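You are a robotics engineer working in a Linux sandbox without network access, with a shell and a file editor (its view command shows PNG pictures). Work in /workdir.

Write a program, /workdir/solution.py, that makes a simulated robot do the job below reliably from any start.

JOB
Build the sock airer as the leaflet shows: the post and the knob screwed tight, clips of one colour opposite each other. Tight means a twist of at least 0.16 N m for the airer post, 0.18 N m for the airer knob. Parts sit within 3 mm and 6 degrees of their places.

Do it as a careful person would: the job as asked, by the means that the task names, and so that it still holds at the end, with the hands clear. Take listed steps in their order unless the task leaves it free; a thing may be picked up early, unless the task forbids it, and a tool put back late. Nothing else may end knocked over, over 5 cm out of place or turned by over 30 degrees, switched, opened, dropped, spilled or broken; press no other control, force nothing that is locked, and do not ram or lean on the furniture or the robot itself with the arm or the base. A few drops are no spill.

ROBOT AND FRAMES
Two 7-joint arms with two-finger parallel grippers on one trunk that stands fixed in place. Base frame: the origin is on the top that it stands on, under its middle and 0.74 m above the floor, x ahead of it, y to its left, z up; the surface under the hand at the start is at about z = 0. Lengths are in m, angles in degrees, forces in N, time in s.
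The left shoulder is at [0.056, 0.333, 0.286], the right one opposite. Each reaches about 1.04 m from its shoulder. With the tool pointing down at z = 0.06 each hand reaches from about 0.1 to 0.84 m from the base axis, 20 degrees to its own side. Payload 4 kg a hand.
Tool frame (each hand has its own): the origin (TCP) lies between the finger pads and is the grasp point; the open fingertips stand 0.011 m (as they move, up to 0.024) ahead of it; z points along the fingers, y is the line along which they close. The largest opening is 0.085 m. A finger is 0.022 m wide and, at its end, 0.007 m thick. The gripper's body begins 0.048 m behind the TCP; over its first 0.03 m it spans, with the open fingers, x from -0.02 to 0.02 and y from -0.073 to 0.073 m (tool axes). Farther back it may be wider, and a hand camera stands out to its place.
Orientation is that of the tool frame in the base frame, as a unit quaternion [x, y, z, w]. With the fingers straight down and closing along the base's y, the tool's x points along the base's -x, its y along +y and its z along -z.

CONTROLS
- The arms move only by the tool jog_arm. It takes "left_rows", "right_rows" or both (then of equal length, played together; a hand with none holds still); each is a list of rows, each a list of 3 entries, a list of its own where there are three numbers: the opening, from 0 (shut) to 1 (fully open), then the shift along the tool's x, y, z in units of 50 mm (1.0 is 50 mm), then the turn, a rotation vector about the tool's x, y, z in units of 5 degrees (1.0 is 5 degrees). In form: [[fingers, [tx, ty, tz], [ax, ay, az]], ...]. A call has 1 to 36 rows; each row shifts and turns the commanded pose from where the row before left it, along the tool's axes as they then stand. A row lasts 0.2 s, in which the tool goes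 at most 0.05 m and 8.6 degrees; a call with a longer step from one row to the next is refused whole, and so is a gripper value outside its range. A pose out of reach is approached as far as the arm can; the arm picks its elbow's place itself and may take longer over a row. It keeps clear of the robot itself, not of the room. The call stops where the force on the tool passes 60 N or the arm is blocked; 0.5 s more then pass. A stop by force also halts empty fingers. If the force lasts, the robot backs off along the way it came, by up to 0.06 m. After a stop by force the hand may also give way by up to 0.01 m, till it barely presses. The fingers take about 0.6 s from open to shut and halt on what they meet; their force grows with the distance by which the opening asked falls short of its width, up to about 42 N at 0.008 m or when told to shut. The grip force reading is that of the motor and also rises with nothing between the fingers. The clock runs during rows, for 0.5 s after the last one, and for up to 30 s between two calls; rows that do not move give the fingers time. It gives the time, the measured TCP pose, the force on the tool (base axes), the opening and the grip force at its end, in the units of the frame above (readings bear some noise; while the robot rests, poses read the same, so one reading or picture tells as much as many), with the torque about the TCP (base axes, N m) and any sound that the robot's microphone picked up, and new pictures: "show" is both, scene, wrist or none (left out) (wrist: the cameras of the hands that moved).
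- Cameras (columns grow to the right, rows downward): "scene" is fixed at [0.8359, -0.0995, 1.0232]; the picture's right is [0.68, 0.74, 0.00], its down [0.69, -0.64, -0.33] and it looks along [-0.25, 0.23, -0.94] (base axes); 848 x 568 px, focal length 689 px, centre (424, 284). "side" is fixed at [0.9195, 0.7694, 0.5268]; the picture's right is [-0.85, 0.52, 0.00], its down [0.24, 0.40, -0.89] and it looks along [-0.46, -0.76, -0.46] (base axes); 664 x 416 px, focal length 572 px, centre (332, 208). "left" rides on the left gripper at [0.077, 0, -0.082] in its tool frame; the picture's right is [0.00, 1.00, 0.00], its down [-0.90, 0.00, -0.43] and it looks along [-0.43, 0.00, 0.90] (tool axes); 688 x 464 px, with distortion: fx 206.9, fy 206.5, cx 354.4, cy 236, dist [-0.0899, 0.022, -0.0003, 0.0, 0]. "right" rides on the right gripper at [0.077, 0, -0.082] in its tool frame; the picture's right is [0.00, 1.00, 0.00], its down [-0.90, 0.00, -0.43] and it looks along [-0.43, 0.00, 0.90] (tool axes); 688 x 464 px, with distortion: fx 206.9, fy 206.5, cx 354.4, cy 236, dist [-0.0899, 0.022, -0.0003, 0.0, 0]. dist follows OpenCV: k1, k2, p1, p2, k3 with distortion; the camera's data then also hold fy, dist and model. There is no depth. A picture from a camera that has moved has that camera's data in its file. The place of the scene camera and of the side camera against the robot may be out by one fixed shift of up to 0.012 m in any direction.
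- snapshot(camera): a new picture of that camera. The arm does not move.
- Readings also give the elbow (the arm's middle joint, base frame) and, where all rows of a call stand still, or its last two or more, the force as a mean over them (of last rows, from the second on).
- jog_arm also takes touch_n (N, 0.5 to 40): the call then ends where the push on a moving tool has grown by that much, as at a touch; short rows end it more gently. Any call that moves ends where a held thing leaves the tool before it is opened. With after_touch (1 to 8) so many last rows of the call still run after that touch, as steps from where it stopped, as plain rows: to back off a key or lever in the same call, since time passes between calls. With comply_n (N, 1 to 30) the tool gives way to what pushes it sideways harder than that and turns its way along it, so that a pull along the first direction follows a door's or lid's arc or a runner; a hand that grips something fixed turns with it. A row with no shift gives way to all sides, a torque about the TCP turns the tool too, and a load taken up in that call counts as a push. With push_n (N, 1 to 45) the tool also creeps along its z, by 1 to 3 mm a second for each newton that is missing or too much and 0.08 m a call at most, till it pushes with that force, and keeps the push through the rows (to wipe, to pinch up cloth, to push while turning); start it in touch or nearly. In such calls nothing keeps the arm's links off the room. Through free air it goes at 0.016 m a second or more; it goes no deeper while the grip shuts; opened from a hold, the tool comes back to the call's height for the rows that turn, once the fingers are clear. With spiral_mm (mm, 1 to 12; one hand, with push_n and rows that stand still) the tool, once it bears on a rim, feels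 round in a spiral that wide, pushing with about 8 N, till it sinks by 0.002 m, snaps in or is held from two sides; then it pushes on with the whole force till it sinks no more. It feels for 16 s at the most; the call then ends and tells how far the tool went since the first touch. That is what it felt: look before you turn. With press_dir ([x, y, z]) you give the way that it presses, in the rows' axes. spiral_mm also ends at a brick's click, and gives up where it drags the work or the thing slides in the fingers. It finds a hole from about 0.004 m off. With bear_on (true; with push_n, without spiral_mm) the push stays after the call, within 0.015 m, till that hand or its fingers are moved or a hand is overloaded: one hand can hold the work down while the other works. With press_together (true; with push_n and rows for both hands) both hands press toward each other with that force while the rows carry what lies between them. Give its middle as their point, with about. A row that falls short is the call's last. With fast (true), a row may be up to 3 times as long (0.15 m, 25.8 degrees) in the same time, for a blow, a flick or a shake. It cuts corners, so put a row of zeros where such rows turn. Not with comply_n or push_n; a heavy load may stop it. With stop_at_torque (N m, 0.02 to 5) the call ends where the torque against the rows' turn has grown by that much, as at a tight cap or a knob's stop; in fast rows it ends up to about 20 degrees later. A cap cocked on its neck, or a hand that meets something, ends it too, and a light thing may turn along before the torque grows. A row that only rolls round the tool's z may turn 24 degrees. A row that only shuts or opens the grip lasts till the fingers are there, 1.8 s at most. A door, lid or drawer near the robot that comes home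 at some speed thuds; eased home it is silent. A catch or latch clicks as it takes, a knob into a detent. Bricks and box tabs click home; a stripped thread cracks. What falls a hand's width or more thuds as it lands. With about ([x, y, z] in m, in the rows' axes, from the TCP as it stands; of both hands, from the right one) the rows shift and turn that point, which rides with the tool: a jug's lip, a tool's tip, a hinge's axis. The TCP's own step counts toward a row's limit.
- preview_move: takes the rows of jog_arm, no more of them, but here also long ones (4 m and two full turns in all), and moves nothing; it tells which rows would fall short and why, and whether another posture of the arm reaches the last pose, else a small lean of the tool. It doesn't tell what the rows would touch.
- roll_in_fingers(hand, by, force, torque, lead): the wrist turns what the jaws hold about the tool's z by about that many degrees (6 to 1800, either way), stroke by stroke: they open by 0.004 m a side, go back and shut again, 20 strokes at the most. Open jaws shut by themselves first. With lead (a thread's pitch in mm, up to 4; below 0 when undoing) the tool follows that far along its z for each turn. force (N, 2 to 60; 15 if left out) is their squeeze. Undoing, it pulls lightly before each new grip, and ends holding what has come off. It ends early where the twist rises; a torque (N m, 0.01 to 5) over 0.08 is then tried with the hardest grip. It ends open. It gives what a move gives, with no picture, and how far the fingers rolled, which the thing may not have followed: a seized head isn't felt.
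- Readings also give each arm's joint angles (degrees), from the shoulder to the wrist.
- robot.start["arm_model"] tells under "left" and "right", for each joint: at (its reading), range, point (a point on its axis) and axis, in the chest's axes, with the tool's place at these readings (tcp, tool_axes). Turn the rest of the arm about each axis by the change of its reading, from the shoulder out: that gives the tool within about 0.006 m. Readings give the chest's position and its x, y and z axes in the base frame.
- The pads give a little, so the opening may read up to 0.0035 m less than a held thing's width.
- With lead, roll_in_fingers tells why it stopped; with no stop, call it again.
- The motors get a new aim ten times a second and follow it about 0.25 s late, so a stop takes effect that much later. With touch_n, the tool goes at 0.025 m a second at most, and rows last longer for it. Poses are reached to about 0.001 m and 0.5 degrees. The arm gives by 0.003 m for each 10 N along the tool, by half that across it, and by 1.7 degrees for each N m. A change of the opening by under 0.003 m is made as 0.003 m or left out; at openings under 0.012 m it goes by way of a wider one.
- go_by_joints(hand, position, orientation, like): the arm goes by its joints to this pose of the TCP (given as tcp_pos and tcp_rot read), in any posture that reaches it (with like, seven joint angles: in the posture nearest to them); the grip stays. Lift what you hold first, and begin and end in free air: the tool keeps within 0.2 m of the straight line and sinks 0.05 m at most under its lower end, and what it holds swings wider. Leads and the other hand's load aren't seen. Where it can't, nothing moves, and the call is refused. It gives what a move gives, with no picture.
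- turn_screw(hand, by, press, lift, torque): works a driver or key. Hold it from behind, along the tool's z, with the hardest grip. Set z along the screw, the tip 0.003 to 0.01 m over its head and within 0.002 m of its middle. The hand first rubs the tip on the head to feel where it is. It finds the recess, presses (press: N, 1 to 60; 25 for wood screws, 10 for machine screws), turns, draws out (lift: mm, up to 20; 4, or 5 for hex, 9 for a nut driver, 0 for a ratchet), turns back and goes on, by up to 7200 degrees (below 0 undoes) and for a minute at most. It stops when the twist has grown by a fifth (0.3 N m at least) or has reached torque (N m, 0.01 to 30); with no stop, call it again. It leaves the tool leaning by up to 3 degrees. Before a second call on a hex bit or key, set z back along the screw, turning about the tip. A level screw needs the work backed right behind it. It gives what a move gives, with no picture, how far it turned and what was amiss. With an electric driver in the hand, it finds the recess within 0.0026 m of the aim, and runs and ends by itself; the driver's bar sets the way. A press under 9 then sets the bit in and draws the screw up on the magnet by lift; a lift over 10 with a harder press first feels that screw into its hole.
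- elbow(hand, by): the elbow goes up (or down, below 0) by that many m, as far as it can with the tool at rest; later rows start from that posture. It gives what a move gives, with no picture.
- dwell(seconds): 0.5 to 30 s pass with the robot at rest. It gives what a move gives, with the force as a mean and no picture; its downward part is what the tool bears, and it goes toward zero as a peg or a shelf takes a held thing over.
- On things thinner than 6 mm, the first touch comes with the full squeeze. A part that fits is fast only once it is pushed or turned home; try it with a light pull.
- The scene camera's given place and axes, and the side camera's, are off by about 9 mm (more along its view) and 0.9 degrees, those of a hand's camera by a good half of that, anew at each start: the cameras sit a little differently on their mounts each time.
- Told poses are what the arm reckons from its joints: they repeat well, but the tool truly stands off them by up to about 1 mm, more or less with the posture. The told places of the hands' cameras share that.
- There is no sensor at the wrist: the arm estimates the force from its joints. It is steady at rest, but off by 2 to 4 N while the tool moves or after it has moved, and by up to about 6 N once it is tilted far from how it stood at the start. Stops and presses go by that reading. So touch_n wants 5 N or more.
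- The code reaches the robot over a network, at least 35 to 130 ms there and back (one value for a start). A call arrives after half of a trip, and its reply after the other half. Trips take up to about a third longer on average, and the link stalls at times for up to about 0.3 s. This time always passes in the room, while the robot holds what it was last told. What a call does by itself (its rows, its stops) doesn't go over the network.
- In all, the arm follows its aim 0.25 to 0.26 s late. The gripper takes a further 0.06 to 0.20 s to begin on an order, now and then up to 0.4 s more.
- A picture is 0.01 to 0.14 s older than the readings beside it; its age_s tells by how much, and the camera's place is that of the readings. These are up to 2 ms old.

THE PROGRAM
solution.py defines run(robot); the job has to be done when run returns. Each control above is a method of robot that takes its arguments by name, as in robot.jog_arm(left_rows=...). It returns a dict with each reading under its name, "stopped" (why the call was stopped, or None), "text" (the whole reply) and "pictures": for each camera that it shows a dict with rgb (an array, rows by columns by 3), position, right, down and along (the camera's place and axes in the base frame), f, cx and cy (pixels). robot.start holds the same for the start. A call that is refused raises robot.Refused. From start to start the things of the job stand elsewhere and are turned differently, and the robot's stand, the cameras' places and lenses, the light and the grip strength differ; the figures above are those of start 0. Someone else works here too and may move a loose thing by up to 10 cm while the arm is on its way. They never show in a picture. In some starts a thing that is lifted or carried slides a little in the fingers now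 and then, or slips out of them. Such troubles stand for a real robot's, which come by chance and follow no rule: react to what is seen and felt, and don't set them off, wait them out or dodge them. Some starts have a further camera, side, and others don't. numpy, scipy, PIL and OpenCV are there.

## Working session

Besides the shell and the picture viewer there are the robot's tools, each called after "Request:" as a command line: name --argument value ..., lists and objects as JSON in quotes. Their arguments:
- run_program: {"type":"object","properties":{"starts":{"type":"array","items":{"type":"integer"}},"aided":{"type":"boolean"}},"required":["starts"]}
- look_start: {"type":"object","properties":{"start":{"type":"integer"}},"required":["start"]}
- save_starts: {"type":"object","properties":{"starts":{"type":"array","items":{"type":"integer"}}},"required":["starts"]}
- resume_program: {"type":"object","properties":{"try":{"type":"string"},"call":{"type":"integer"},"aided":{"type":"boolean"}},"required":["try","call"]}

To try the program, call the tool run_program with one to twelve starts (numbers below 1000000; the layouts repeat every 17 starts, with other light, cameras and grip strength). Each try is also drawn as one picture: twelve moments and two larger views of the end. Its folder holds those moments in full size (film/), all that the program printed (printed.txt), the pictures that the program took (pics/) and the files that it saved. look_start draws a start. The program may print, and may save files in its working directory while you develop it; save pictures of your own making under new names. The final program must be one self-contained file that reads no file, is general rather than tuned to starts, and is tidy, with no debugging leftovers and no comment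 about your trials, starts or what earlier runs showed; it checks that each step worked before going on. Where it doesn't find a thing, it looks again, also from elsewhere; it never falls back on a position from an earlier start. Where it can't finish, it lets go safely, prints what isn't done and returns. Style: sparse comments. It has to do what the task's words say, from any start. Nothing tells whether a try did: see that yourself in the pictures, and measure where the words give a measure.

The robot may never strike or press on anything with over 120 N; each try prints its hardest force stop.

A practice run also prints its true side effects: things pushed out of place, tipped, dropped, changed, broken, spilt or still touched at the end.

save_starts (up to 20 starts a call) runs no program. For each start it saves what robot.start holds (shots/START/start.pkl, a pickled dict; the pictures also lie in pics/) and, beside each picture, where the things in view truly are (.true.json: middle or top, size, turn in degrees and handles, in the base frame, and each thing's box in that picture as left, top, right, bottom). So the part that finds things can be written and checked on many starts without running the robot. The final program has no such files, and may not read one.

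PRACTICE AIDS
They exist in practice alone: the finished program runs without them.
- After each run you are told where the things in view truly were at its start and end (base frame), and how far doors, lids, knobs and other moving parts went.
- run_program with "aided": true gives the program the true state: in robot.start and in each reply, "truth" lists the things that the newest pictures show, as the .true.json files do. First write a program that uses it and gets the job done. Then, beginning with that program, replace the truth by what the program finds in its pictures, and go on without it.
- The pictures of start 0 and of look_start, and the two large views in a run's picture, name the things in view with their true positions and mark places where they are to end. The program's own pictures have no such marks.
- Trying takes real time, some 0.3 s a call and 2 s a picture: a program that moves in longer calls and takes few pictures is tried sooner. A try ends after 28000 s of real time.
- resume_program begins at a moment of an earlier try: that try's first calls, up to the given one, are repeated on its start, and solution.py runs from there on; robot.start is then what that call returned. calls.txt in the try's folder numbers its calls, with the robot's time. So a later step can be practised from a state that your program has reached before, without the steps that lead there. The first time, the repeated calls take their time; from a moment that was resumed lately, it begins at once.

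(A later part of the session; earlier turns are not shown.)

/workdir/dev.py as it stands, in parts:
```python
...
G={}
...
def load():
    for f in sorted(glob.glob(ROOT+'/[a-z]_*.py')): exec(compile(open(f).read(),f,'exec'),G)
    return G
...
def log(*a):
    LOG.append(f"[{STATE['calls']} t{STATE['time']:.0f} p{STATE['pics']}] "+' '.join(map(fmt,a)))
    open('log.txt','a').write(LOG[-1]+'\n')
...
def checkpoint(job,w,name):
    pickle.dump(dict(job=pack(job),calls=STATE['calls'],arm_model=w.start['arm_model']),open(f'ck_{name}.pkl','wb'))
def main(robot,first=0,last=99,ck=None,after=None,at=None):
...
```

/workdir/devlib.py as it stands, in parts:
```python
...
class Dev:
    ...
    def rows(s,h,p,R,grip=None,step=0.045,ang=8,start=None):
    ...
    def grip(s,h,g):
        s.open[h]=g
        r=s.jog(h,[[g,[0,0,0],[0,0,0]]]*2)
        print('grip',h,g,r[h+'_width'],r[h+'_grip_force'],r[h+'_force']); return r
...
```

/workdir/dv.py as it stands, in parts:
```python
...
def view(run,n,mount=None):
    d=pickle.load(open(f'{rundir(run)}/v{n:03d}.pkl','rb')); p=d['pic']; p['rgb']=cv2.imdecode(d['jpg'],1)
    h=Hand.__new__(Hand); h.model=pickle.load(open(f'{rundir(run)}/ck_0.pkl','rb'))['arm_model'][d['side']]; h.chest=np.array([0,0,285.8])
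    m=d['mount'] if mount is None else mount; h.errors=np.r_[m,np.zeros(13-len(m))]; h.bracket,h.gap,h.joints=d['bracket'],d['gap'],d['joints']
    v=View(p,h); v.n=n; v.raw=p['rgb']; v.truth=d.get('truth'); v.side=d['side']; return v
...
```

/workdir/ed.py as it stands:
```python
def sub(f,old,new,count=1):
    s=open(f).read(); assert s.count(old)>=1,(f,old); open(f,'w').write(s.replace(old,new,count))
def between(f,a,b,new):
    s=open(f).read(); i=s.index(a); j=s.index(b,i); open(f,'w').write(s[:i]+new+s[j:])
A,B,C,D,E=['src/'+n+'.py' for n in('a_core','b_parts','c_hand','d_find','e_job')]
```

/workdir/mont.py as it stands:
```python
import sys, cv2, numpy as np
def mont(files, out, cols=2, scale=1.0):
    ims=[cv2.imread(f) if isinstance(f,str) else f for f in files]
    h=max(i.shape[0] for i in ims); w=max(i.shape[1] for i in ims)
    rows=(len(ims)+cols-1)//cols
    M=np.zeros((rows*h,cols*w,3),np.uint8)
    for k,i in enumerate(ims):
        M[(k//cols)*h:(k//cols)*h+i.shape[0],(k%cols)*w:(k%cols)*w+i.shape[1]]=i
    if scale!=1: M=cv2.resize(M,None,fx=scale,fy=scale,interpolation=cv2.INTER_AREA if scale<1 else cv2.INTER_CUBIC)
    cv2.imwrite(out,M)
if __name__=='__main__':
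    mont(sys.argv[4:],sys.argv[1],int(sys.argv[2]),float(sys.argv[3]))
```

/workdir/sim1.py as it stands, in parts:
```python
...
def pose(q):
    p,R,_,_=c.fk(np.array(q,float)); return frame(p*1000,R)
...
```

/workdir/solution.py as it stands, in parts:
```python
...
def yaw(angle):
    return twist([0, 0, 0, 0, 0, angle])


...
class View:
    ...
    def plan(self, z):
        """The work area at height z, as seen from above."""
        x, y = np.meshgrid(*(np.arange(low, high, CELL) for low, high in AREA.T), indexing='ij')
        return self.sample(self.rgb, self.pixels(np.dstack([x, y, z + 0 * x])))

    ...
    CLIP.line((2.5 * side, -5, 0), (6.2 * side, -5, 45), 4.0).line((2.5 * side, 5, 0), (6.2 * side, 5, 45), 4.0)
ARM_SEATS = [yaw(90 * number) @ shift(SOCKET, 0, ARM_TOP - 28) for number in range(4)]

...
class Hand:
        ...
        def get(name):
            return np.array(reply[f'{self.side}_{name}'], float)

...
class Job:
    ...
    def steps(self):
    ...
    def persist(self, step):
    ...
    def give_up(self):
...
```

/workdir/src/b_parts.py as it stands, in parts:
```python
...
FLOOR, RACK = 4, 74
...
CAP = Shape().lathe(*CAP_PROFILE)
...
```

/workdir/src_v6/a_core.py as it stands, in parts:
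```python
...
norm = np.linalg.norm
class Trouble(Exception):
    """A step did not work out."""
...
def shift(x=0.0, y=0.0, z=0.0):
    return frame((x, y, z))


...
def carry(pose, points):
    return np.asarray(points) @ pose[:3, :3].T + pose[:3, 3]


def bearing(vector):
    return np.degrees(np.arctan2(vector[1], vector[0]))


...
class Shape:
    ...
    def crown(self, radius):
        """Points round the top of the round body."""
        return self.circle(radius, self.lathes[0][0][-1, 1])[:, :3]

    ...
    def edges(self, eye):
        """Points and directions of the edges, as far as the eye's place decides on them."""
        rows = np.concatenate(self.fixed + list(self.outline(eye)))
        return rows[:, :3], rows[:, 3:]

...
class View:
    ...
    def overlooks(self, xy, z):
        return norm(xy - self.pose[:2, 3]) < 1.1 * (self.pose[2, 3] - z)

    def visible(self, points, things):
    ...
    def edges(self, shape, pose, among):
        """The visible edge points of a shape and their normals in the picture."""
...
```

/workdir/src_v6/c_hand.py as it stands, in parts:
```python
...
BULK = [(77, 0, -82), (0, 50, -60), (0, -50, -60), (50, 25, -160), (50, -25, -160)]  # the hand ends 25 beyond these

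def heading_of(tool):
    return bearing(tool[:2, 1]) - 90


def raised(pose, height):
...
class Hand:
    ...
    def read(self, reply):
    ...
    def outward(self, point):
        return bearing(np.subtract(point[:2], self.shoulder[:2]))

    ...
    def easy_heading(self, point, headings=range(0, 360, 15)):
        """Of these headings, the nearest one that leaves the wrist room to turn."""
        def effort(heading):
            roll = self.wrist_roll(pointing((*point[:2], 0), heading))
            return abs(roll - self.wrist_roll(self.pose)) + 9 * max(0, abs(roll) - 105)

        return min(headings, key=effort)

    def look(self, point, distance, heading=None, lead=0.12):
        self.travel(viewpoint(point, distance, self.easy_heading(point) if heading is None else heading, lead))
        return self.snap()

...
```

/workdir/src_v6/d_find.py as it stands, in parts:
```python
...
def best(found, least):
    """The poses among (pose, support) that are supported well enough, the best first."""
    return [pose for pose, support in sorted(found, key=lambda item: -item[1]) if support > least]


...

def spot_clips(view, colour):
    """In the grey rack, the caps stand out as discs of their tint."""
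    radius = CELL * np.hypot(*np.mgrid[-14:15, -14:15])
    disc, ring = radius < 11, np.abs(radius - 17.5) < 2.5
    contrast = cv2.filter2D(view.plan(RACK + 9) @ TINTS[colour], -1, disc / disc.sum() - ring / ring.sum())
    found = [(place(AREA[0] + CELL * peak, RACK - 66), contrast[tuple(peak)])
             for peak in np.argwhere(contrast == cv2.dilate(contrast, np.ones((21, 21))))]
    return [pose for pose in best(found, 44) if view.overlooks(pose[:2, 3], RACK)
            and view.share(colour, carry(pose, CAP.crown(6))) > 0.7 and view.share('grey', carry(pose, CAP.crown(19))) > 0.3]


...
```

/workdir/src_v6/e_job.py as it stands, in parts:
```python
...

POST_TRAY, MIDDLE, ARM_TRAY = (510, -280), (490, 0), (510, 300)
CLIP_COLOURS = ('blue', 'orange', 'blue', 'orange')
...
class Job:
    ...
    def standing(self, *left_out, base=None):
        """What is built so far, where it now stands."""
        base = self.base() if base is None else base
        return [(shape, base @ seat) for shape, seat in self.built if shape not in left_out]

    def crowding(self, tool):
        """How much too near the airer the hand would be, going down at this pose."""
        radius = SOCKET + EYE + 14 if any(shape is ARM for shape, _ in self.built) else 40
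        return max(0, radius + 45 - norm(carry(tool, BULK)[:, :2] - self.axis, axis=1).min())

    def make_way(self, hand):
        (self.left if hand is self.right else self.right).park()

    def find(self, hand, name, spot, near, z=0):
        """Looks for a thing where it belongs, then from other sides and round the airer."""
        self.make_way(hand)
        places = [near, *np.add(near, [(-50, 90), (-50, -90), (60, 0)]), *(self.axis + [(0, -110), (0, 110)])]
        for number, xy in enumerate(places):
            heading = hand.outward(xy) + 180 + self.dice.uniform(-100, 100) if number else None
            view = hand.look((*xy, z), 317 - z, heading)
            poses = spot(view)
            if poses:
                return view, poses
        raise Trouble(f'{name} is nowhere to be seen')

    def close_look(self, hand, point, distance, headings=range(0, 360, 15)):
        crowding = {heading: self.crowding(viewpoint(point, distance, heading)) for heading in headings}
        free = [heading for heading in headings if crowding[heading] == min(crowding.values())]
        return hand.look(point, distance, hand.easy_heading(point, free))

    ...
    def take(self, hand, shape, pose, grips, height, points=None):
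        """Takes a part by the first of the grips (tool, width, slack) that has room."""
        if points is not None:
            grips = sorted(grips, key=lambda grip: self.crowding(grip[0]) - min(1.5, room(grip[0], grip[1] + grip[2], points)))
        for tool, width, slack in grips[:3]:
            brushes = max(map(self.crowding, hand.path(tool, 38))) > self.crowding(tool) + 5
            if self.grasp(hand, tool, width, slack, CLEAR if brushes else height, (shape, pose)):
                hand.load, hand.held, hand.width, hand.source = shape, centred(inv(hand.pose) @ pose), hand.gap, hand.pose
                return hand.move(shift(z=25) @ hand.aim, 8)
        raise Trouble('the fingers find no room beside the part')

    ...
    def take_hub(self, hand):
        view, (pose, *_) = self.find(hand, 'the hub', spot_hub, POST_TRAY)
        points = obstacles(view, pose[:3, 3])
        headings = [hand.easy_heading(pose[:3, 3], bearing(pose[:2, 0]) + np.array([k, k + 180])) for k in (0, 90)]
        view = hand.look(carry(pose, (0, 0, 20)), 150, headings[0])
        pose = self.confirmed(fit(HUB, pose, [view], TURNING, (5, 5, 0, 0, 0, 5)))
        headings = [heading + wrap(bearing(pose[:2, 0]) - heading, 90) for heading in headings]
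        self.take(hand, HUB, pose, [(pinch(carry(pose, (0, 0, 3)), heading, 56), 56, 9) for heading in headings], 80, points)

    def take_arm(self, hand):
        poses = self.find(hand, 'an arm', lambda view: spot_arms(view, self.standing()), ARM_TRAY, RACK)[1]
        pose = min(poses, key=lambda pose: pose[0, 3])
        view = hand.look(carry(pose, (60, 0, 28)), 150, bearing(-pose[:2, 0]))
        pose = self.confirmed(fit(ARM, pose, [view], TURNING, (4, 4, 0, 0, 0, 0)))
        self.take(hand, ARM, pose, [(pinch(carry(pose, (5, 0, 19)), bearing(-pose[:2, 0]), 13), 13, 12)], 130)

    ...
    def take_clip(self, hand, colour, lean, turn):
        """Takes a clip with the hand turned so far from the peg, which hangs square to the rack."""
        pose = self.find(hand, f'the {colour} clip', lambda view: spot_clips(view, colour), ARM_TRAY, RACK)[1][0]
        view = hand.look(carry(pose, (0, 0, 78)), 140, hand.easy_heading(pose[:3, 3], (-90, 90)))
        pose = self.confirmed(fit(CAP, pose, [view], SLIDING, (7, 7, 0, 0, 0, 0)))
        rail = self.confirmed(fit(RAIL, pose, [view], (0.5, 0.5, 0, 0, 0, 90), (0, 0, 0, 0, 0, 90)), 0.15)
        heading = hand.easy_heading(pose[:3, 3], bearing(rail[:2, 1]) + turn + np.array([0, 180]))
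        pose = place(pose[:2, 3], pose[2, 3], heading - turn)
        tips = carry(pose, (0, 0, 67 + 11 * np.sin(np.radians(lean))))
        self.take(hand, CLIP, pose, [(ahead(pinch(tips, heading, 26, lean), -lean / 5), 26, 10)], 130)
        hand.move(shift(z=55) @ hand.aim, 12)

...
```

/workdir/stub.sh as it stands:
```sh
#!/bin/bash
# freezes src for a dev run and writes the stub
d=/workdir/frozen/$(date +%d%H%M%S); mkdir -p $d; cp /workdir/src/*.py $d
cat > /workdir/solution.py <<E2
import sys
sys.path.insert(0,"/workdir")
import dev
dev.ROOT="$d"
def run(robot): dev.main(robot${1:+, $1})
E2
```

```bash
cd /workdir; python3 - <<'E'
from ed import *
between(C,"BULK = ","\n\n\ndef heading_of",'''BULK = [(0, 0, 0), (0, 50, -60), (0, -50, -60), (77, 0, -82), (-20, 0, -160), (50, 25, -160), (50, -25, -160)]
SKIN, MARGIN = 25, 20  # the hand ends so far beyond the points of its bulk, and likes so much room round it''')
between(E,"    def crowding(","    def make_way",'''    def crowding(self, tool):
        """How far the airer would reach into the margin round the hand, going down to this pose."""
        points = np.concatenate([carry(pose, shape.edges(np.array([0, 0, 999]))[0]) for shape, pose in self.standing()])
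        off = carry(tool, BULK)[:, None] - points
        return max(0, SKIN + MARGIN - norm(np.maximum(off, (-np.inf, -np.inf, 0)), axis=2).min())

''')
sub(E,"            heading = hand.outward(xy) + 180 + self.dice.uniform(-100, 100) if number else None\n","            heading = hand.outward(xy) + 180 + (self.dice.uniform(-100, 100) if number else 0)\n")
sub(E,"        free = [heading for heading in headings if crowding","        if min(crowding.values()) > MARGIN:\n            raise Trouble('a part lies too close to the airer')\n        free = [heading for heading in headings if crowding")
sub(E,"        if points is not None:\n            grips = sorted(","        grips = [grip for grip in grips if self.crowding(grip[0]) <= MARGIN]\n        if points is not None:\n            grips = sorted(")
sub(E,"view = hand.look(carry(pose, (0, 0, 20)), 150, headings[0])","view = self.close_look(hand, carry(pose, (0, 0, 20)), 150, headings)")
sub(E,"view = hand.look(carry(pose, (60, 0, 28)), 150, bearing(-pose[:2, 0]))","view = self.close_look(hand, carry(pose, (60, 0, 28)), 150, [bearing(-pose[:2, 0])])")
sub(E,"view = hand.look(carry(pose, (0, 0, 78)), 140, hand.easy_heading(pose[:3, 3], (-90, 90)))","view = self.close_look(hand, carry(pose, (0, 0, 78)), 140, (-90, 90))")
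sub(E,"lambda view: spot_clips(view, colour), ARM_TRAY","lambda view: spot_clips(view, colour, self.standing()), ARM_TRAY")
sub(D,"def spot_clips(view, colour):","def spot_clips(view, colour, among):")
sub(D,"""    return [pose for pose in best(found, 44) if view.overlooks(pose[:2, 3], RACK)
""","""    return [pose for pose in best(found, 44)
            if view.overlooks(pose[:2, 3], RACK) and view.visible(carry(pose, CAP.crown(6)), among).mean() > 0.7
""")
sub(E,"POST_TRAY, MIDDLE, ARM_TRAY = (510, -280), (490, 0), (510, 300)","POST_TRAY, MIDDLE, ARM_TRAY = (510, -280), (490, 0), (510, 270)")
E
cat > t_crowd.py <<'E'
from dv import *
import re
R={}
for d in sorted(glob.glob('runs/037_start*')+glob.glob('runs/040_start*')):
    run=d[5:8]+'.'+d.split('start')[1]; log=open(d+'/log.txt').read(); st=[(int(b),int(a)) for a,b in re.findall(r' p(\d+)\] STEP (\d+)',log)]
    for (step,p0),(_,p1) in zip(st,st[1:]):
        if step not in(1,4,6,7,8,9,10,11,16,17,18,19): continue
        ck=pickle.load(open(f'{d}/ck_{step}.pkl','rb'))['job']; job=Job.__new__(Job); job.axis,job.heading=ck['axis'],ck['heading']; job.built=[(globals()[n],p) for n,p in ck['built']]
        for n in range(p0+1,p1+1):
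            v=pickle.load(open(f'{d}/v{n:03d}.pkl','rb')); t=v['tool']
            if t[2,3]<165 and norm(t[:2,3]-job.axis)>(60 if step!=1 else 170) and not(step in(6,7,8,9) and t[2,3]>135 and norm(t[:2,3]-job.axis)<60):
                R.setdefault(step,[]).append((round(job.crowding(t if t[2,3]>135 or v['gap']>80 else shift(z=-28)@t),1),run,n))
for k,v in R.items(): print(k,len(v),sorted(v)[::-1][:4])
E
python3 t_crowd.py
```

```text
1 65 [(0, '040.128', 12), (0, '040.128', 11), (0, '040.127', 12), (0, '040.127', 11)]
4 48 [(0, '040.128', 24), (0, '040.128', 23), (0, '040.127', 24), (0, '040.127', 23)]
6 48 [(0, '040.128', 38), (0, '040.128', 37), (0, '040.127', 38), (0, '040.127', 37)]
7 49 [(0, '040.128', 45), (0, '040.128', 44), (0, '040.127', 45), (0, '040.127', 44)]
8 48 [(0, '040.128', 52), (0, '040.128', 51), (0, '040.127', 52), (0, '040.127', 51)]
9 48 [(0, '040.128', 59), (0, '040.128', 58), (0, '040.127', 60), (0, '040.127', 59)]
10 49 [(0, '040.128', 66), (0, '040.128', 65), (0, '040.127', 67), (0, '040.127', 66)]
11 48 [(0, '040.128', 73), (0, '040.128', 72), (0, '040.127', 74), (0, '040.127', 73)]
16 48 [(0, '040.128', 85), (0, '040.128', 84), (0, '040.127', 88), (0, '040.127', 87)]
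17 48 [(0, '040.128', 92), (0, '040.128', 91), (0, '040.127', 95), (0, '040.127', 94)]
18 48 [(0, '040.128', 99), (0, '040.128', 98), (0, '040.127', 102), (0, '040.127', 101)]
19 46 [(0, '040.128', 106), (0, '040.128', 105), (0, '040.127', 109), (0, '040.127', 108)]
```

```bash
cd /workdir; python3 - <<'E'
from ed import *
sub(B,"ARM_SEATS = [yaw(90 * number)","ARM_SEATS = [yaw(-90 * number)")
E
cat >> dev.py <<'E'
def dropper(robot,plan,last,first=0,attempts=12):
    """plan: {shape name: (times, most calls)}; lets the part go at a random moment of its carry."""
    def hook(job,w):
        rng=np.random.default_rng(int(abs(np.sum(robot.start['right_tcp_pos']))*1e4)+int(np.sum(robot.start['pictures']['right']['rgb'][::9,::9])))
        H=G['Hand']; orig=H.call; G['ATTEMPTS']=attempts; todo={G[k]:list(rng.integers(1,n+1,t)) for k,(t,n) in plan.items()}
        def call(self,control,**k):
            q=todo.get(self.load)
            if control=='jog_arm' and q and 'push_n' not in k:
                q[0]-=1
                if q[0]<=0:
                    q.pop(0); key=self.side+'_rows'; rows=[list(r) for r in k[key]]; rows=rows[:rng.integers(1,len(rows)+1)+2]
                    for r in rows[-3:]: r[0]=min(1,(self.width+7)/85)
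                    orig(self,'jog_arm',**{key:rows}); orig(self,'jog_arm',**{key:[[0,[0,0,0],[0,0,0]]]*3}); log('NOTE DROP',self.pose[:3,3].round()); return
            orig(self,control,**k)
        H.call=call
        for i,(name,step) in enumerate(job.steps()):
            if first<=i<=last:
                checkpoint(job,w,i); log('STEP',i,name)
                try: job.persist(step)
                except G['Trouble'] as e:
                    log('FAIL',str(e)[:60]); job.give_up(); return
    main(robot,0,-1,after=hook)
E
sed -i "s/    print('\\\\n'.join(l for l in LOG if re.search('FAIL|TROUBLE',l))\[:1500\]); print(LOG\[-1\]\[:40\])/    print('\\\\n'.join(l[:90] for l in LOG if re.search('FAIL',l))[:300])/" dev.py; grep -n "print(" dev.py
cat > drop.sh <<'E'
#!/bin/bash
./stub.sh; sed -i "s/^def run.*/def run(robot): dev.dropper(robot, $1)/" solution.py; cat solution.py | tail -1
E
chmod +x drop.sh; ./drop.sh "{'POST':(3,11)}, 1"
```

```text
79:    print('\n'.join(l[:90] for l in LOG if re.search('FAIL',l))[:300])
def run(robot): dev.dropper(robot, {'POST':(3,11)}, 1)
```

Request:
run_program --starts '[136,137,138,139,140,141,142,143,144,145,146,147]' --aided true

```text
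start 136: the program ran to its end; ended at 591 s after 445 calls; force stops 0; side effects: none; picture: runs/041_start136/film.png
truly, at the start (base frame, m): airer foot middle [0.487, 0.071, 0.021], turned 154.0 degrees; airer hub middle [0.474, -0.193, 0.014], turned -112.0 degrees; airer arm middle [0.599, 0.263, 0.07], turned 86.0 degrees; orange sock clip middle [0.607, 0.364, 0.047], turned 86.0 degrees; airer arm middle [0.543, 0.267, 0.07], turned 86.0 degrees; blue sock clip middle [0.495, 0.372, 0.047], turned 86.0 degrees; airer arm middle [0.487, 0.271, 0.07], turned 86.0 degrees; orange sock clip middle [0.551, 0.368, 0.047], turned 86.0 degrees; airer arm middle [0.432, 0.275, 0.07], turned 86.0 degrees; blue sock clip middle [0.439, 0.376, 0.047], turned 86.0 degrees; lock disc middle [0.584, -0.175, 0.009], turned 90.0 degrees; airer post middle [0.521, -0.313, 0.019], turned 11.0 degrees; airer knob middle [0.584, -0.275, 0.023], turned 90.0 degrees; sock airer leaflet middle [0.223, -0.042, 0.133], turned 94.0 degrees; blue pyjama top middle [0.496, 0.829, 0.035], its own corners (two of the hem, then the upper outer ends) [[0.472, 0.889, 0.001], [0.519, 0.838, 0.001], [0.485, 0.723, 0.001], [0.457, 0.804, 0.001]], the middle of its top edge [0.474, 0.813, 0.077], 17% lying open; tap grease tub middle [0.12, 0.61, 0.02], turned 70.0 degrees
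truly, at the end (base frame, m): airer foot middle [0.487, 0.071, 0.021], turned 154.0 degrees; airer hub middle [0.474, -0.193, 0.014], turned -112.0 degrees; airer arm middle [0.599, 0.263, 0.07], turned 86.0 degrees; orange sock clip middle [0.607, 0.364, 0.047], turned 86.0 degrees; airer arm middle [0.543, 0.267, 0.07], turned 86.0 degrees; blue sock clip middle [0.495, 0.372, 0.047], turned 86.0 degrees; airer arm middle [0.487, 0.271, 0.07], turned 86.0 degrees; orange sock clip middle [0.551, 0.368, 0.047], turned 86.0 degrees; airer arm middle [0.432, 0.275, 0.07], turned 86.0 degrees; blue sock clip middle [0.439, 0.376, 0.047], turned 86.0 degrees; lock disc middle [0.584, -0.175, 0.009], turned 90.0 degrees; airer post middle [0.462, 0.159, 0.053], turned -113.0 degrees; airer knob middle [0.584, -0.272, 0.023], turned 88.0 degrees; airer arm tray middle [0.518, 0.31, 0.037], turned 86.0 degrees; airer post tray middle [0.524, -0.225, 0.009], turned 90.0 degrees; thread tape reel middle [0.138, -0.507, 0.023], turned 90.0 degrees
[440 t581 p107] FAIL the post is nowhere to be seen

start 137: the program ran to its end; ended at 124 s after 81 calls; force stops 0; side effects: none; picture: runs/041_start137/film.png
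truly, at the start (base frame, m): airer foot middle [0.462, -0.037, 0.021], turned -161.0 degrees; airer hub middle [0.466, -0.299, 0.014], turned 88.0 degrees; airer arm middle [0.606, 0.176, 0.07], turned 89.0 degrees; orange sock clip middle [0.607, 0.278, 0.047], turned 89.0 degrees; airer arm middle [0.55, 0.177, 0.07], turned 89.0 degrees; blue sock clip middle [0.495, 0.28, 0.047], turned 89.0 degrees; airer arm middle [0.494, 0.178, 0.07], turned 89.0 degrees; orange sock clip middle [0.551, 0.279, 0.047], turned 89.0 degrees; airer arm middle [0.438, 0.179, 0.07], turned 89.0 degrees; blue sock clip middle [0.439, 0.281, 0.047], turned 89.0 degrees; lock disc middle [0.555, -0.305, 0.009], turned 65.0 degrees; airer post middle [0.476, -0.433, 0.019], turned -20.0 degrees; airer knob middle [0.593, -0.373, 0.019], turned -122.0 degrees; airer arm tray middle [0.522, 0.219, 0.037], turned 89.0 degrees; airer post tray middle [0.524, -0.351, 0.009], turned 88.0 degrees; sock airer leaflet middle [0.214, 0.023, 0.133], turned 95.0 degrees
truly, at the end (base frame, m): airer foot middle [0.462, -0.037, 0.021], turned -161.0 degrees; airer hub middle [0.466, -0.299, 0.014], turned 88.0 degrees; airer arm middle [0.606, 0.176, 0.07], turned 89.0 degrees; orange sock clip middle [0.607, 0.278, 0.047], turned 89.0 degrees; airer arm middle [0.55, 0.177, 0.07], turned 89.0 degrees; blue sock clip middle [0.495, 0.28, 0.047], turned 89.0 degrees; airer arm middle [0.494, 0.178, 0.07], turned 89.0 degrees; orange sock clip middle [0.551, 0.279, 0.047], turned 89.0 degrees; airer arm middle [0.438, 0.179, 0.07], turned 89.0 degrees; blue sock clip middle [0.439, 0.281, 0.047], turned 89.0 degrees; lock disc middle [0.555, -0.305, 0.009], turned 65.0 degrees; airer post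 middle [0.462, -0.037, 0.105], turned -86.0 degrees; airer knob middle [0.593, -0.373, 0.019], turned -122.0 degrees; sock airer leaflet middle [0.214, 0.023, 0.133], turned 95.0 degrees; blue pyjama top middle [0.496, 0.729, 0.035], its own corners (two of the hem, then the upper outer ends) [[0.472, 0.789, 0.001], [0.519, 0.738, 0.001], [0.485, 0.623, 0.001], [0.457, 0.704, 0.001]], the middle of its top edge [0.475, 0.713, 0.077], 17% lying open; airer post tray middle [0.524, -0.351, 0.009], turned 88.0 degrees

start 138: the program ran to its end; ended at 149 s after 104 calls; force stops 0; side effects: none; picture: runs/041_start138/film.png
truly, at the start (base frame, m): airer foot middle [0.461, -0.013, 0.021], turned -174.0 degrees; airer hub middle [0.414, -0.225, 0.014], turned 90.0 degrees; airer arm middle [0.562, 0.24, 0.07], turned 91.0 degrees; orange sock clip middle [0.561, 0.341, 0.047], turned 91.0 degrees; airer arm middle [0.506, 0.239, 0.07], turned 91.0 degrees; blue sock clip middle [0.449, 0.34, 0.047], turned 91.0 degrees; airer arm middle [0.45, 0.239, 0.07], turned 91.0 degrees; orange sock clip middle [0.505, 0.341, 0.047], turned 91.0 degrees; airer arm middle [0.394, 0.238, 0.07], turned 91.0 degrees; blue sock clip middle [0.393, 0.34, 0.047], turned 91.0 degrees; lock disc middle [0.534, -0.225, 0.009], turned 90.0 degrees; airer post middle [0.485, -0.285, 0.019], turned 109.0 degrees; airer knob middle [0.534, -0.325, 0.023], turned 90.0 degrees; airer arm tray middle [0.477, 0.28, 0.037], turned 91.0 degrees; sock airer leaflet middle [0.2, 0.005, 0.133], turned 82.0 degrees; airer post tray middle [0.474, -0.275, 0.009], turned 90.0 degrees
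truly, at the end (base frame, m): airer foot middle [0.461, -0.013, 0.021], turned -174.0 degrees; airer hub middle [0.414, -0.225, 0.014], turned 90.0 degrees; airer arm middle [0.562, 0.24, 0.07], turned 91.0 degrees; orange sock clip middle [0.561, 0.341, 0.047], turned 91.0 degrees; airer arm middle [0.506, 0.239, 0.07], turned 91.0 degrees; blue sock clip middle [0.449, 0.34, 0.047], turned 91.0 degrees; airer arm middle [0.45, 0.239, 0.07], turned 91.0 degrees; orange sock clip middle [0.505, 0.341, 0.047], turned 91.0 degrees; airer arm middle [0.394, 0.238, 0.07], turned 91.0 degrees; blue sock clip middle [0.393, 0.34, 0.047], turned 91.0 degrees; lock disc middle [0.534, -0.225, 0.009], turned 90.0 degrees; airer post middle [0.411, -0.029, 0.028], turned -64.0 degrees; airer knob middle [0.534, -0.325, 0.023], turned 90.0 degrees; sock airer leaflet middle [0.2, 0.005, 0.133], turned 82.0 degrees; airer arm tray middle [0.477, 0.28, 0.037], turned 91.0 degrees; airer post tray middle [0.474, -0.275, 0.009], turned 90.0 degrees

start 139: the program ran to its end; ended at 206 s after 155 calls; force stops 0; side effects: none; picture: runs/041_start139/film.png
truly, at the start (base frame, m): airer foot middle [0.469, -0.014, 0.021], turned -152.0 degrees; airer hub middle [0.467, -0.287, 0.014], turned 117.0 degrees; airer arm middle [0.608, 0.184, 0.07], turned 90.0 degrees; orange sock clip middle [0.608, 0.285, 0.047], turned 90.0 degrees; airer arm middle [0.552, 0.184, 0.07], turned 90.0 degrees; blue sock clip middle [0.496, 0.285, 0.047], turned 90.0 degrees; airer arm middle [0.496, 0.184, 0.07], turned 90.0 degrees; orange sock clip middle [0.552, 0.285, 0.047], turned 90.0 degrees; airer arm middle [0.44, 0.184, 0.07], turned 90.0 degrees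; blue sock clip middle [0.44, 0.285, 0.047], turned 90.0 degrees; lock disc middle [0.597, -0.267, 0.009], turned 175.0 degrees; airer post middle [0.48, -0.404, 0.019], turned 156.0 degrees; airer knob middle [0.595, -0.35, 0.019], turned -124.0 degrees; airer post tray middle [0.526, -0.326, 0.009], turned 83.0 degrees; airer arm tray middle [0.524, 0.225, 0.037], turned 90.0 degrees; sock airer leaflet middle [0.216, 0.008, 0.133], turned 83.0 degrees
truly, at the end (base frame, m): airer foot middle [0.469, -0.014, 0.021], turned -152.0 degrees; airer hub middle [0.466, -0.288, 0.014], turned 117.0 degrees; airer arm middle [0.608, 0.184, 0.07], turned 90.0 degrees; orange sock clip middle [0.608, 0.285, 0.047], turned 90.0 degrees; airer arm middle [0.552, 0.184, 0.07], turned 90.0 degrees; blue sock clip middle [0.496, 0.285, 0.047], turned 90.0 degrees; airer arm middle [0.496, 0.184, 0.07], turned 90.0 degrees; orange sock clip middle [0.552, 0.285, 0.047], turned 90.0 degrees; airer arm middle [0.44, 0.184, 0.07], turned 90.0 degrees; blue sock clip middle [0.44, 0.285, 0.047], turned 90.0 degrees; lock disc middle [0.597, -0.269, 0.009], turned 175.0 degrees; airer post middle [0.469, -0.014, 0.105], turned -83.0 degrees; airer knob middle [0.592, -0.35, 0.019], turned 147.0 degrees; sock airer leaflet middle [0.216, 0.008, 0.133], turned 83.0 degrees; blue pyjama top middle [0.496, 0.729, 0.035], its own corners (two of the hem, then the upper outer ends) [[0.472, 0.789, 0.001], [0.519, 0.738, 0.001], [0.485, 0.623, 0.001], [0.457, 0.704, 0.001]], the middle of its top edge [0.475, 0.713, 0.077], 17% lying open; airer post tray middle [0.526, -0.328, 0.009], turned 83.0 degrees

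start 140: the program ran to its end; ended at 176 s after 119 calls; force stops 0; side effects: none; picture: runs/041_start140/film.png
truly, at the start (base frame, m): airer foot middle [0.528, 0.013, 0.021], turned 95.0 degrees; airer hub middle [0.489, -0.175, 0.014], turned -7.0 degrees; airer arm middle [0.613, 0.271, 0.07], turned 92.0 degrees; orange sock clip middle [0.609, 0.373, 0.047], turned 92.0 degrees; airer arm middle [0.557, 0.269, 0.07], turned 92.0 degrees; blue sock clip middle [0.498, 0.369, 0.047], turned 92.0 degrees; airer arm middle [0.501, 0.267, 0.07], turned 92.0 degrees; orange sock clip middle [0.554, 0.371, 0.047], turned 92.0 degrees; airer arm middle [0.445, 0.265, 0.07], turned 92.0 degrees; blue sock clip middle [0.442, 0.367, 0.047], turned 92.0 degrees; lock disc middle [0.596, -0.185, 0.009], turned 94.0 degrees; airer post middle [0.541, -0.32, 0.019], turned 7.0 degrees; airer knob middle [0.602, -0.285, 0.023], turned 94.0 degrees; airer arm tray middle [0.528, 0.31, 0.037], turned 92.0 degrees; sock airer leaflet middle [0.219, -0.047, 0.133], turned 99.0 degrees; airer post tray middle [0.539, -0.238, 0.009], turned 94.0 degrees
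truly, at the end (base frame, m): airer foot middle [0.528, 0.013, 0.021], turned 95.0 degrees; airer hub middle [0.489, -0.175, 0.014], turned -7.0 degrees; airer arm middle [0.613, 0.271, 0.07], turned 92.0 degrees; orange sock clip middle [0.609, 0.373, 0.047], turned 92.0 degrees; airer arm middle [0.557, 0.269, 0.07], turned 92.0 degrees; blue sock clip middle [0.498, 0.369, 0.047], turned 92.0 degrees; airer arm middle [0.501, 0.267, 0.07], turned 92.0 degrees; orange sock clip middle [0.554, 0.371, 0.047], turned 92.0 degrees; airer arm middle [0.445, 0.265, 0.07], turned 92.0 degrees; blue sock clip middle [0.442, 0.367, 0.047], turned 92.0 degrees; lock disc middle [0.596, -0.185, 0.009], turned 94.0 degrees; airer post middle [0.528, 0.013, 0.105], turned -83.0 degrees; airer knob middle [0.602, -0.285, 0.023], turned 94.0 degrees; airer post tray middle [0.539, -0.238, 0.009], turned 94.0 degrees; airer arm tray middle [0.528, 0.31, 0.037], turned 92.0 degrees; sock airer leaflet middle [0.219, -0.047, 0.133], turned 99.0 degrees

start 141: the program ran to its end; ended at 167 s after 115 calls; force stops 0; side effects: none; picture: runs/041_start141/film.png
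truly, at the start (base frame, m): airer foot middle [0.516, 0.008, 0.021], turned 156.0 degrees; airer hub middle [0.478, -0.19, 0.014], turned -162.0 degrees; airer arm middle [0.608, 0.284, 0.07], turned 90.0 degrees; orange sock clip middle [0.608, 0.385, 0.047], turned 90.0 degrees; airer arm middle [0.552, 0.284, 0.07], turned 90.0 degrees; blue sock clip middle [0.496, 0.385, 0.047], turned 90.0 degrees; airer arm middle [0.496, 0.284, 0.07], turned 90.0 degrees; orange sock clip middle [0.552, 0.385, 0.047], turned 90.0 degrees; airer arm middle [0.44, 0.284, 0.07], turned 90.0 degrees; blue sock clip middle [0.44, 0.385, 0.047], turned 90.0 degrees; lock disc middle [0.601, -0.202, 0.009], turned 103.0 degrees; airer post middle [0.491, -0.322, 0.019], turned 18.0 degrees; airer knob middle [0.602, -0.272, 0.023], turned 94.0 degrees; airer arm tray middle [0.524, 0.325, 0.037], turned 90.0 degrees; airer post tray middle [0.538, -0.227, 0.009], turned 94.0 degrees; sock airer leaflet middle [0.201, 0.05, 0.133], turned 92.0 degrees
truly, at the end (base frame, m): airer foot middle [0.516, 0.008, 0.021], turned 156.0 degrees; airer hub middle [0.478, -0.19, 0.014], turned -162.0 degrees; airer arm middle [0.608, 0.284, 0.07], turned 90.0 degrees; orange sock clip middle [0.608, 0.385, 0.047], turned 90.0 degrees; airer arm middle [0.552, 0.284, 0.07], turned 90.0 degrees; blue sock clip middle [0.496, 0.385, 0.047], turned 90.0 degrees; airer arm middle [0.496, 0.284, 0.07], turned 90.0 degrees; orange sock clip middle [0.552, 0.385, 0.047], turned 90.0 degrees; airer arm middle [0.44, 0.284, 0.07], turned 90.0 degrees; blue sock clip middle [0.44, 0.385, 0.047], turned 90.0 degrees; lock disc middle [0.601, -0.202, 0.009], turned 103.0 degrees; airer post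 middle [0.524, -0.017, 0.103], turned -50.0 degrees; airer knob middle [0.602, -0.272, 0.023], turned 94.0 degrees; airer post tray middle [0.538, -0.227, 0.009], turned 94.0 degrees; airer arm tray middle [0.524, 0.325, 0.037], turned 90.0 degrees; sock airer leaflet middle [0.201, 0.05, 0.133], turned 92.0 degrees

start 142: the program ran to its end; ended at 617 s after 481 calls; force stops 0; side effects: none; picture: runs/041_start142/film.png
truly, at the start (base frame, m): airer foot middle [0.508, 0.057, 0.021], turned 172.0 degrees; airer hub middle [0.508, -0.162, 0.014], turned -18.0 degrees; airer arm middle [0.604, 0.272, 0.07], turned 87.0 degrees; orange sock clip middle [0.61, 0.374, 0.047], turned 87.0 degrees; airer arm middle [0.548, 0.276, 0.07], turned 87.0 degrees; blue sock clip middle [0.498, 0.38, 0.047], turned 87.0 degrees; airer arm middle [0.492, 0.279, 0.07], turned 87.0 degrees; orange sock clip middle [0.554, 0.377, 0.047], turned 87.0 degrees; airer arm middle [0.436, 0.282, 0.07], turned 87.0 degrees; blue sock clip middle [0.442, 0.383, 0.047], turned 87.0 degrees; lock disc middle [0.603, -0.178, 0.009], turned -31.0 degrees; airer post middle [0.497, -0.245, 0.019], turned -15.0 degrees; airer knob middle [0.584, -0.275, 0.023], turned 90.0 degrees; sock airer leaflet middle [0.246, -0.022, 0.133], turned 84.0 degrees; airer post tray middle [0.524, -0.225, 0.009], turned 90.0 degrees; airer arm tray middle [0.522, 0.318, 0.037], turned 87.0 degrees
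truly, at the end (base frame, m): airer foot middle [0.508, 0.057, 0.021], turned 172.0 degrees; airer hub middle [0.508, -0.162, 0.014], turned -18.0 degrees; airer arm middle [0.604, 0.273, 0.07], turned 87.0 degrees; orange sock clip middle [0.61, 0.374, 0.047], turned 87.0 degrees; airer arm middle [0.548, 0.276, 0.07], turned 87.0 degrees; blue sock clip middle [0.498, 0.38, 0.047], turned 87.0 degrees; airer arm middle [0.492, 0.279, 0.07], turned 87.0 degrees; orange sock clip middle [0.554, 0.377, 0.047], turned 87.0 degrees; airer arm middle [0.435, 0.283, 0.07], turned 87.0 degrees; blue sock clip middle [0.442, 0.383, 0.047], turned 87.0 degrees; lock disc middle [0.603, -0.178, 0.009], turned -31.0 degrees; airer post middle [0.461, 0.167, 0.052], turned -138.0 degrees; airer knob middle [0.584, -0.275, 0.023], turned 90.0 degrees; airer arm tray middle [0.522, 0.319, 0.037], turned 87.0 degrees; airer post tray middle [0.524, -0.225, 0.009], turned 90.0 degrees; thread tape reel middle [0.138, -0.507, 0.023], turned 90.0 degrees
[475 t606 p118] FAIL a part is not where it was

start 143: the program ran to its end; ended at 127 s after 97 calls; force stops 0; side effects: none; picture: runs/041_start143/film.png
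truly, at the start (base frame, m): airer foot middle [0.488, 0.015, 0.021], turned 64.0 degrees; airer hub middle [0.481, -0.253, 0.014], turned 66.0 degrees; airer arm middle [0.593, 0.223, 0.07], turned 80.0 degrees; orange sock clip middle [0.61, 0.323, 0.047], turned 80.0 degrees; airer arm middle [0.538, 0.233, 0.07], turned 80.0 degrees; blue sock clip middle [0.5, 0.342, 0.047], turned 80.0 degrees; airer arm middle [0.483, 0.242, 0.07], turned 80.0 degrees; orange sock clip middle [0.555, 0.332, 0.047], turned 80.0 degrees; airer arm middle [0.428, 0.251, 0.07], turned 80.0 degrees; blue sock clip middle [0.445, 0.351, 0.047], turned 80.0 degrees; lock disc middle [0.597, -0.243, 0.009], turned 96.0 degrees; airer post middle [0.449, -0.325, 0.076], turned 90.0 degrees; airer knob middle [0.577, -0.301, 0.019], turned 101.0 degrees; sock airer leaflet middle [0.205, -0.011, 0.133], turned 78.0 degrees; airer arm tray middle [0.518, 0.278, 0.037], turned 80.0 degrees; airer post tray middle [0.524, -0.275, 0.009], turned 90.0 degrees
truly, at the end (base frame, m): airer foot middle [0.488, 0.015, 0.021], turned 64.0 degrees; airer hub middle [0.481, -0.253, 0.014], turned 66.0 degrees; airer arm middle [0.593, 0.223, 0.07], turned 80.0 degrees; orange sock clip middle [0.61, 0.323, 0.047], turned 80.0 degrees; airer arm middle [0.538, 0.233, 0.07], turned 80.0 degrees; blue sock clip middle [0.5, 0.342, 0.047], turned 80.0 degrees; airer arm middle [0.483, 0.242, 0.07], turned 80.0 degrees; orange sock clip middle [0.555, 0.332, 0.047], turned 80.0 degrees; airer arm middle [0.428, 0.251, 0.07], turned 80.0 degrees; blue sock clip middle [0.445, 0.351, 0.047], turned 80.0 degrees; lock disc middle [0.597, -0.243, 0.009], turned 96.0 degrees; airer post middle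 [0.488, 0.015, 0.105], turned 135.0 degrees; airer knob middle [0.574, -0.302, 0.019], turned -169.0 degrees; sock airer leaflet middle [0.205, -0.011, 0.133], turned 78.0 degrees; airer arm tray middle [0.518, 0.278, 0.037], turned 80.0 degrees; airer post tray middle [0.524, -0.275, 0.009], turned 90.0 degrees

start 144: the program ran to its end; ended at 113 s after 77 calls; force stops 0; side effects: none; picture: runs/041_start144/film.png
truly, at the start (base frame, m): airer foot middle [0.477, -0.005, 0.021], turned -97.0 degrees; airer hub middle [0.466, -0.261, 0.014], turned 94.0 degrees; airer arm middle [0.59, 0.219, 0.07], turned 80.0 degrees; orange sock clip middle [0.607, 0.319, 0.047], turned 80.0 degrees; airer arm middle [0.534, 0.229, 0.07], turned 80.0 degrees; blue sock clip middle [0.497, 0.338, 0.047], turned 80.0 degrees; airer arm middle [0.479, 0.239, 0.07], turned 80.0 degrees; orange sock clip middle [0.552, 0.329, 0.047], turned 80.0 degrees; airer arm middle [0.424, 0.248, 0.07], turned 80.0 degrees; blue sock clip middle [0.442, 0.348, 0.047], turned 80.0 degrees; lock disc middle [0.557, -0.243, 0.009], turned 116.0 degrees; airer post middle [0.504, -0.354, 0.019], turned 61.0 degrees; airer knob middle [0.609, -0.305, 0.019], turned 38.0 degrees; sock airer leaflet middle [0.214, -0.05, 0.133], turned 99.0 degrees; airer arm tray middle [0.514, 0.274, 0.037], turned 80.0 degrees; airer post tray middle [0.529, -0.306, 0.009], turned 94.0 degrees
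truly, at the end (base frame, m): airer foot middle [0.477, -0.005, 0.021], turned -97.0 degrees; airer hub middle [0.466, -0.261, 0.014], turned 94.0 degrees; airer arm middle [0.59, 0.219, 0.07], turned 80.0 degrees; orange sock clip middle [0.607, 0.319, 0.047], turned 80.0 degrees; airer arm middle [0.534, 0.229, 0.07], turned 80.0 degrees; blue sock clip middle [0.497, 0.338, 0.047], turned 80.0 degrees; airer arm middle [0.479, 0.239, 0.07], turned 80.0 degrees; orange sock clip middle [0.552, 0.329, 0.047], turned 80.0 degrees; airer arm middle [0.424, 0.248, 0.07], turned 80.0 degrees; blue sock clip middle [0.442, 0.348, 0.047], turned 80.0 degrees; lock disc middle [0.557, -0.243, 0.009], turned 116.0 degrees; airer post middle [0.477, -0.005, 0.105], turned -71.0 degrees; airer knob middle [0.611, -0.308, 0.019], turned -54.0 degrees; sock airer leaflet middle [0.214, -0.05, 0.133], turned 99.0 degrees; airer arm tray middle [0.514, 0.274, 0.037], turned 80.0 degrees; airer post tray middle [0.529, -0.306, 0.009], turned 94.0 degrees

start 145: the program ran to its end; ended at 115 s after 80 calls; force stops 0; side effects: none; picture: runs/041_start145/film.png
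truly, at the start (base frame, m): airer foot middle [0.497, -0.007, 0.021], turned -103.0 degrees; airer hub middle [0.491, -0.275, 0.014], turned -162.0 degrees; airer arm middle [0.614, 0.187, 0.07], turned 87.0 degrees; orange sock clip middle [0.619, 0.288, 0.047], turned 87.0 degrees; airer arm middle [0.558, 0.19, 0.07], turned 87.0 degrees; blue sock clip middle [0.507, 0.294, 0.047], turned 87.0 degrees; airer arm middle [0.502, 0.193, 0.07], turned 87.0 degrees; orange sock clip middle [0.563, 0.291, 0.047], turned 87.0 degrees; airer arm middle [0.446, 0.196, 0.07], turned 87.0 degrees; blue sock clip middle [0.452, 0.297, 0.047], turned 87.0 degrees; lock disc middle [0.599, -0.288, 0.009], turned -104.0 degrees; airer post middle [0.501, -0.341, 0.019], turned -18.0 degrees; airer knob middle [0.584, -0.375, 0.023], turned 90.0 degrees; sock airer leaflet middle [0.266, -0.136, 0.133], turned 90.0 degrees; airer post tray middle [0.524, -0.325, 0.009], turned 90.0 degrees; airer arm tray middle [0.532, 0.233, 0.037], turned 87.0 degrees
truly, at the end (base frame, m): airer foot middle [0.497, -0.007, 0.021], turned -103.0 degrees; airer hub middle [0.491, -0.275, 0.014], turned -162.0 degrees; airer arm middle [0.614, 0.187, 0.07], turned 87.0 degrees; orange sock clip middle [0.619, 0.288, 0.047], turned 87.0 degrees; airer arm middle [0.558, 0.19, 0.07], turned 87.0 degrees; blue sock clip middle [0.507, 0.294, 0.047], turned 87.0 degrees; airer arm middle [0.502, 0.193, 0.07], turned 87.0 degrees; orange sock clip middle [0.563, 0.291, 0.047], turned 87.0 degrees; airer arm middle [0.446, 0.196, 0.07], turned 87.0 degrees; blue sock clip middle [0.452, 0.297, 0.047], turned 87.0 degrees; lock disc middle [0.599, -0.288, 0.009], turned -104.0 degrees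; airer post middle [0.497, -0.007, 0.105], turned -81.0 degrees; airer knob middle [0.584, -0.375, 0.023], turned 90.0 degrees; sock airer leaflet middle [0.266, -0.136, 0.133], turned 90.0 degrees; blue pyjama top middle [0.496, 0.729, 0.035], its own corners (two of the hem, then the upper outer ends) [[0.472, 0.789, 0.001], [0.519, 0.738, 0.001], [0.485, 0.623, 0.001], [0.457, 0.704, 0.001]], the middle of its top edge [0.475, 0.713, 0.077], 17% lying open; airer post tray middle [0.524, -0.325, 0.009], turned 90.0 degrees

start 146: the program ran to its end; ended at 434 s after 333 calls; force stops 0; side effects: none; picture: runs/041_start146/film.png
truly, at the start (base frame, m): airer foot middle [0.508, 0.032, 0.021], turned -63.0 degrees; airer hub middle [0.476, -0.198, 0.014], turned -166.0 degrees; airer arm middle [0.619, 0.283, 0.07], turned 96.0 degrees; orange sock clip middle [0.608, 0.384, 0.047], turned 96.0 degrees; airer arm middle [0.563, 0.278, 0.07], turned 96.0 degrees; blue sock clip middle [0.497, 0.372, 0.047], turned 96.0 degrees; airer arm middle [0.507, 0.272, 0.07], turned 96.0 degrees; orange sock clip middle [0.552, 0.378, 0.047], turned 96.0 degrees; airer arm middle [0.452, 0.266, 0.07], turned 96.0 degrees; blue sock clip middle [0.441, 0.366, 0.047], turned 96.0 degrees; lock disc middle [0.598, -0.179, 0.009], turned 93.0 degrees; airer post middle [0.494, -0.264, 0.019], turned 93.0 degrees; airer knob middle [0.604, -0.279, 0.023], turned 93.0 degrees; sock airer leaflet middle [0.238, -0.064, 0.133], turned 91.0 degrees; airer arm tray middle [0.531, 0.316, 0.037], turned 96.0 degrees; airer post tray middle [0.541, -0.232, 0.009], turned 93.0 degrees
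truly, at the end (base frame, m): airer foot middle [0.508, 0.032, 0.021], turned -63.0 degrees; airer hub middle [0.476, -0.198, 0.014], turned -166.0 degrees; airer arm middle [0.619, 0.283, 0.07], turned 96.0 degrees; orange sock clip middle [0.608, 0.384, 0.047], turned 96.0 degrees; airer arm middle [0.563, 0.278, 0.07], turned 96.0 degrees; blue sock clip middle [0.497, 0.372, 0.047], turned 96.0 degrees; airer arm middle [0.507, 0.272, 0.07], turned 96.0 degrees; orange sock clip middle [0.552, 0.378, 0.047], turned 96.0 degrees; airer arm middle [0.452, 0.266, 0.07], turned 96.0 degrees; blue sock clip middle [0.441, 0.366, 0.047], turned 96.0 degrees; lock disc middle [0.598, -0.179, 0.009], turned 93.0 degrees; airer post middle [0.486, 0.12, 0.018], turned 49.0 degrees; airer knob middle [0.604, -0.279, 0.023], turned 93.0 degrees; sock airer leaflet middle [0.238, -0.064, 0.133], turned 91.0 degrees; airer arm tray middle [0.531, 0.316, 0.037], turned 96.0 degrees; airer post tray middle [0.541, -0.232, 0.009], turned 93.0 degrees

start 147: the program ran to its end; ended at 271 s after 191 calls; force stops 0; side effects: none; picture: runs/041_start147/film.png
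truly, at the start (base frame, m): airer foot middle [0.507, -0.031, 0.021], turned -9.0 degrees; airer hub middle [0.493, -0.303, 0.014], turned -3.0 degrees; airer arm middle [0.608, 0.184, 0.07], turned 90.0 degrees; orange sock clip middle [0.608, 0.285, 0.047], turned 90.0 degrees; airer arm middle [0.552, 0.184, 0.07], turned 90.0 degrees; blue sock clip middle [0.496, 0.285, 0.047], turned 90.0 degrees; airer arm middle [0.496, 0.184, 0.07], turned 90.0 degrees; orange sock clip middle [0.552, 0.285, 0.047], turned 90.0 degrees; airer arm middle [0.44, 0.184, 0.07], turned 90.0 degrees; blue sock clip middle [0.44, 0.285, 0.047], turned 90.0 degrees; lock disc middle [0.592, -0.281, 0.009], turned 93.0 degrees; airer post middle [0.447, -0.367, 0.019], turned 64.0 degrees; airer knob middle [0.598, -0.38, 0.023], turned 93.0 degrees; airer arm tray middle [0.524, 0.225, 0.037], turned 90.0 degrees; sock airer leaflet middle [0.217, -0.048, 0.133], turned 86.0 degrees; airer post tray middle [0.535, -0.334, 0.009], turned 93.0 degrees
truly, at the end (base frame, m): airer foot middle [0.507, -0.031, 0.021], turned -9.0 degrees; airer hub middle [0.493, -0.303, 0.014], turned -3.0 degrees; airer arm middle [0.608, 0.184, 0.07], turned 90.0 degrees; orange sock clip middle [0.608, 0.285, 0.047], turned 90.0 degrees; airer arm middle [0.552, 0.184, 0.07], turned 90.0 degrees; blue sock clip middle [0.496, 0.285, 0.047], turned 90.0 degrees; airer arm middle [0.496, 0.184, 0.07], turned 90.0 degrees; orange sock clip middle [0.552, 0.285, 0.047], turned 90.0 degrees; airer arm middle [0.44, 0.184, 0.07], turned 90.0 degrees; blue sock clip middle [0.44, 0.285, 0.047], turned 90.0 degrees; lock disc middle [0.592, -0.281, 0.009], turned 93.0 degrees; airer post middle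 [0.507, -0.031, 0.105], turned 22.0 degrees; airer knob middle [0.598, -0.38, 0.023], turned 93.0 degrees; blue pyjama top middle [0.496, 0.729, 0.035], its own corners (two of the hem, then the upper outer ends) [[0.472, 0.789, 0.001], [0.519, 0.738, 0.001], [0.485, 0.623, 0.001], [0.457, 0.704, 0.001]], the middle of its top edge [0.474, 0.713, 0.077], 17% lying open; airer post tray middle [0.535, -0.334, 0.009], turned 93.0 degrees; sock airer leaflet middle [0.214, -0.049, 0.133], turned 86.0 degrees
```

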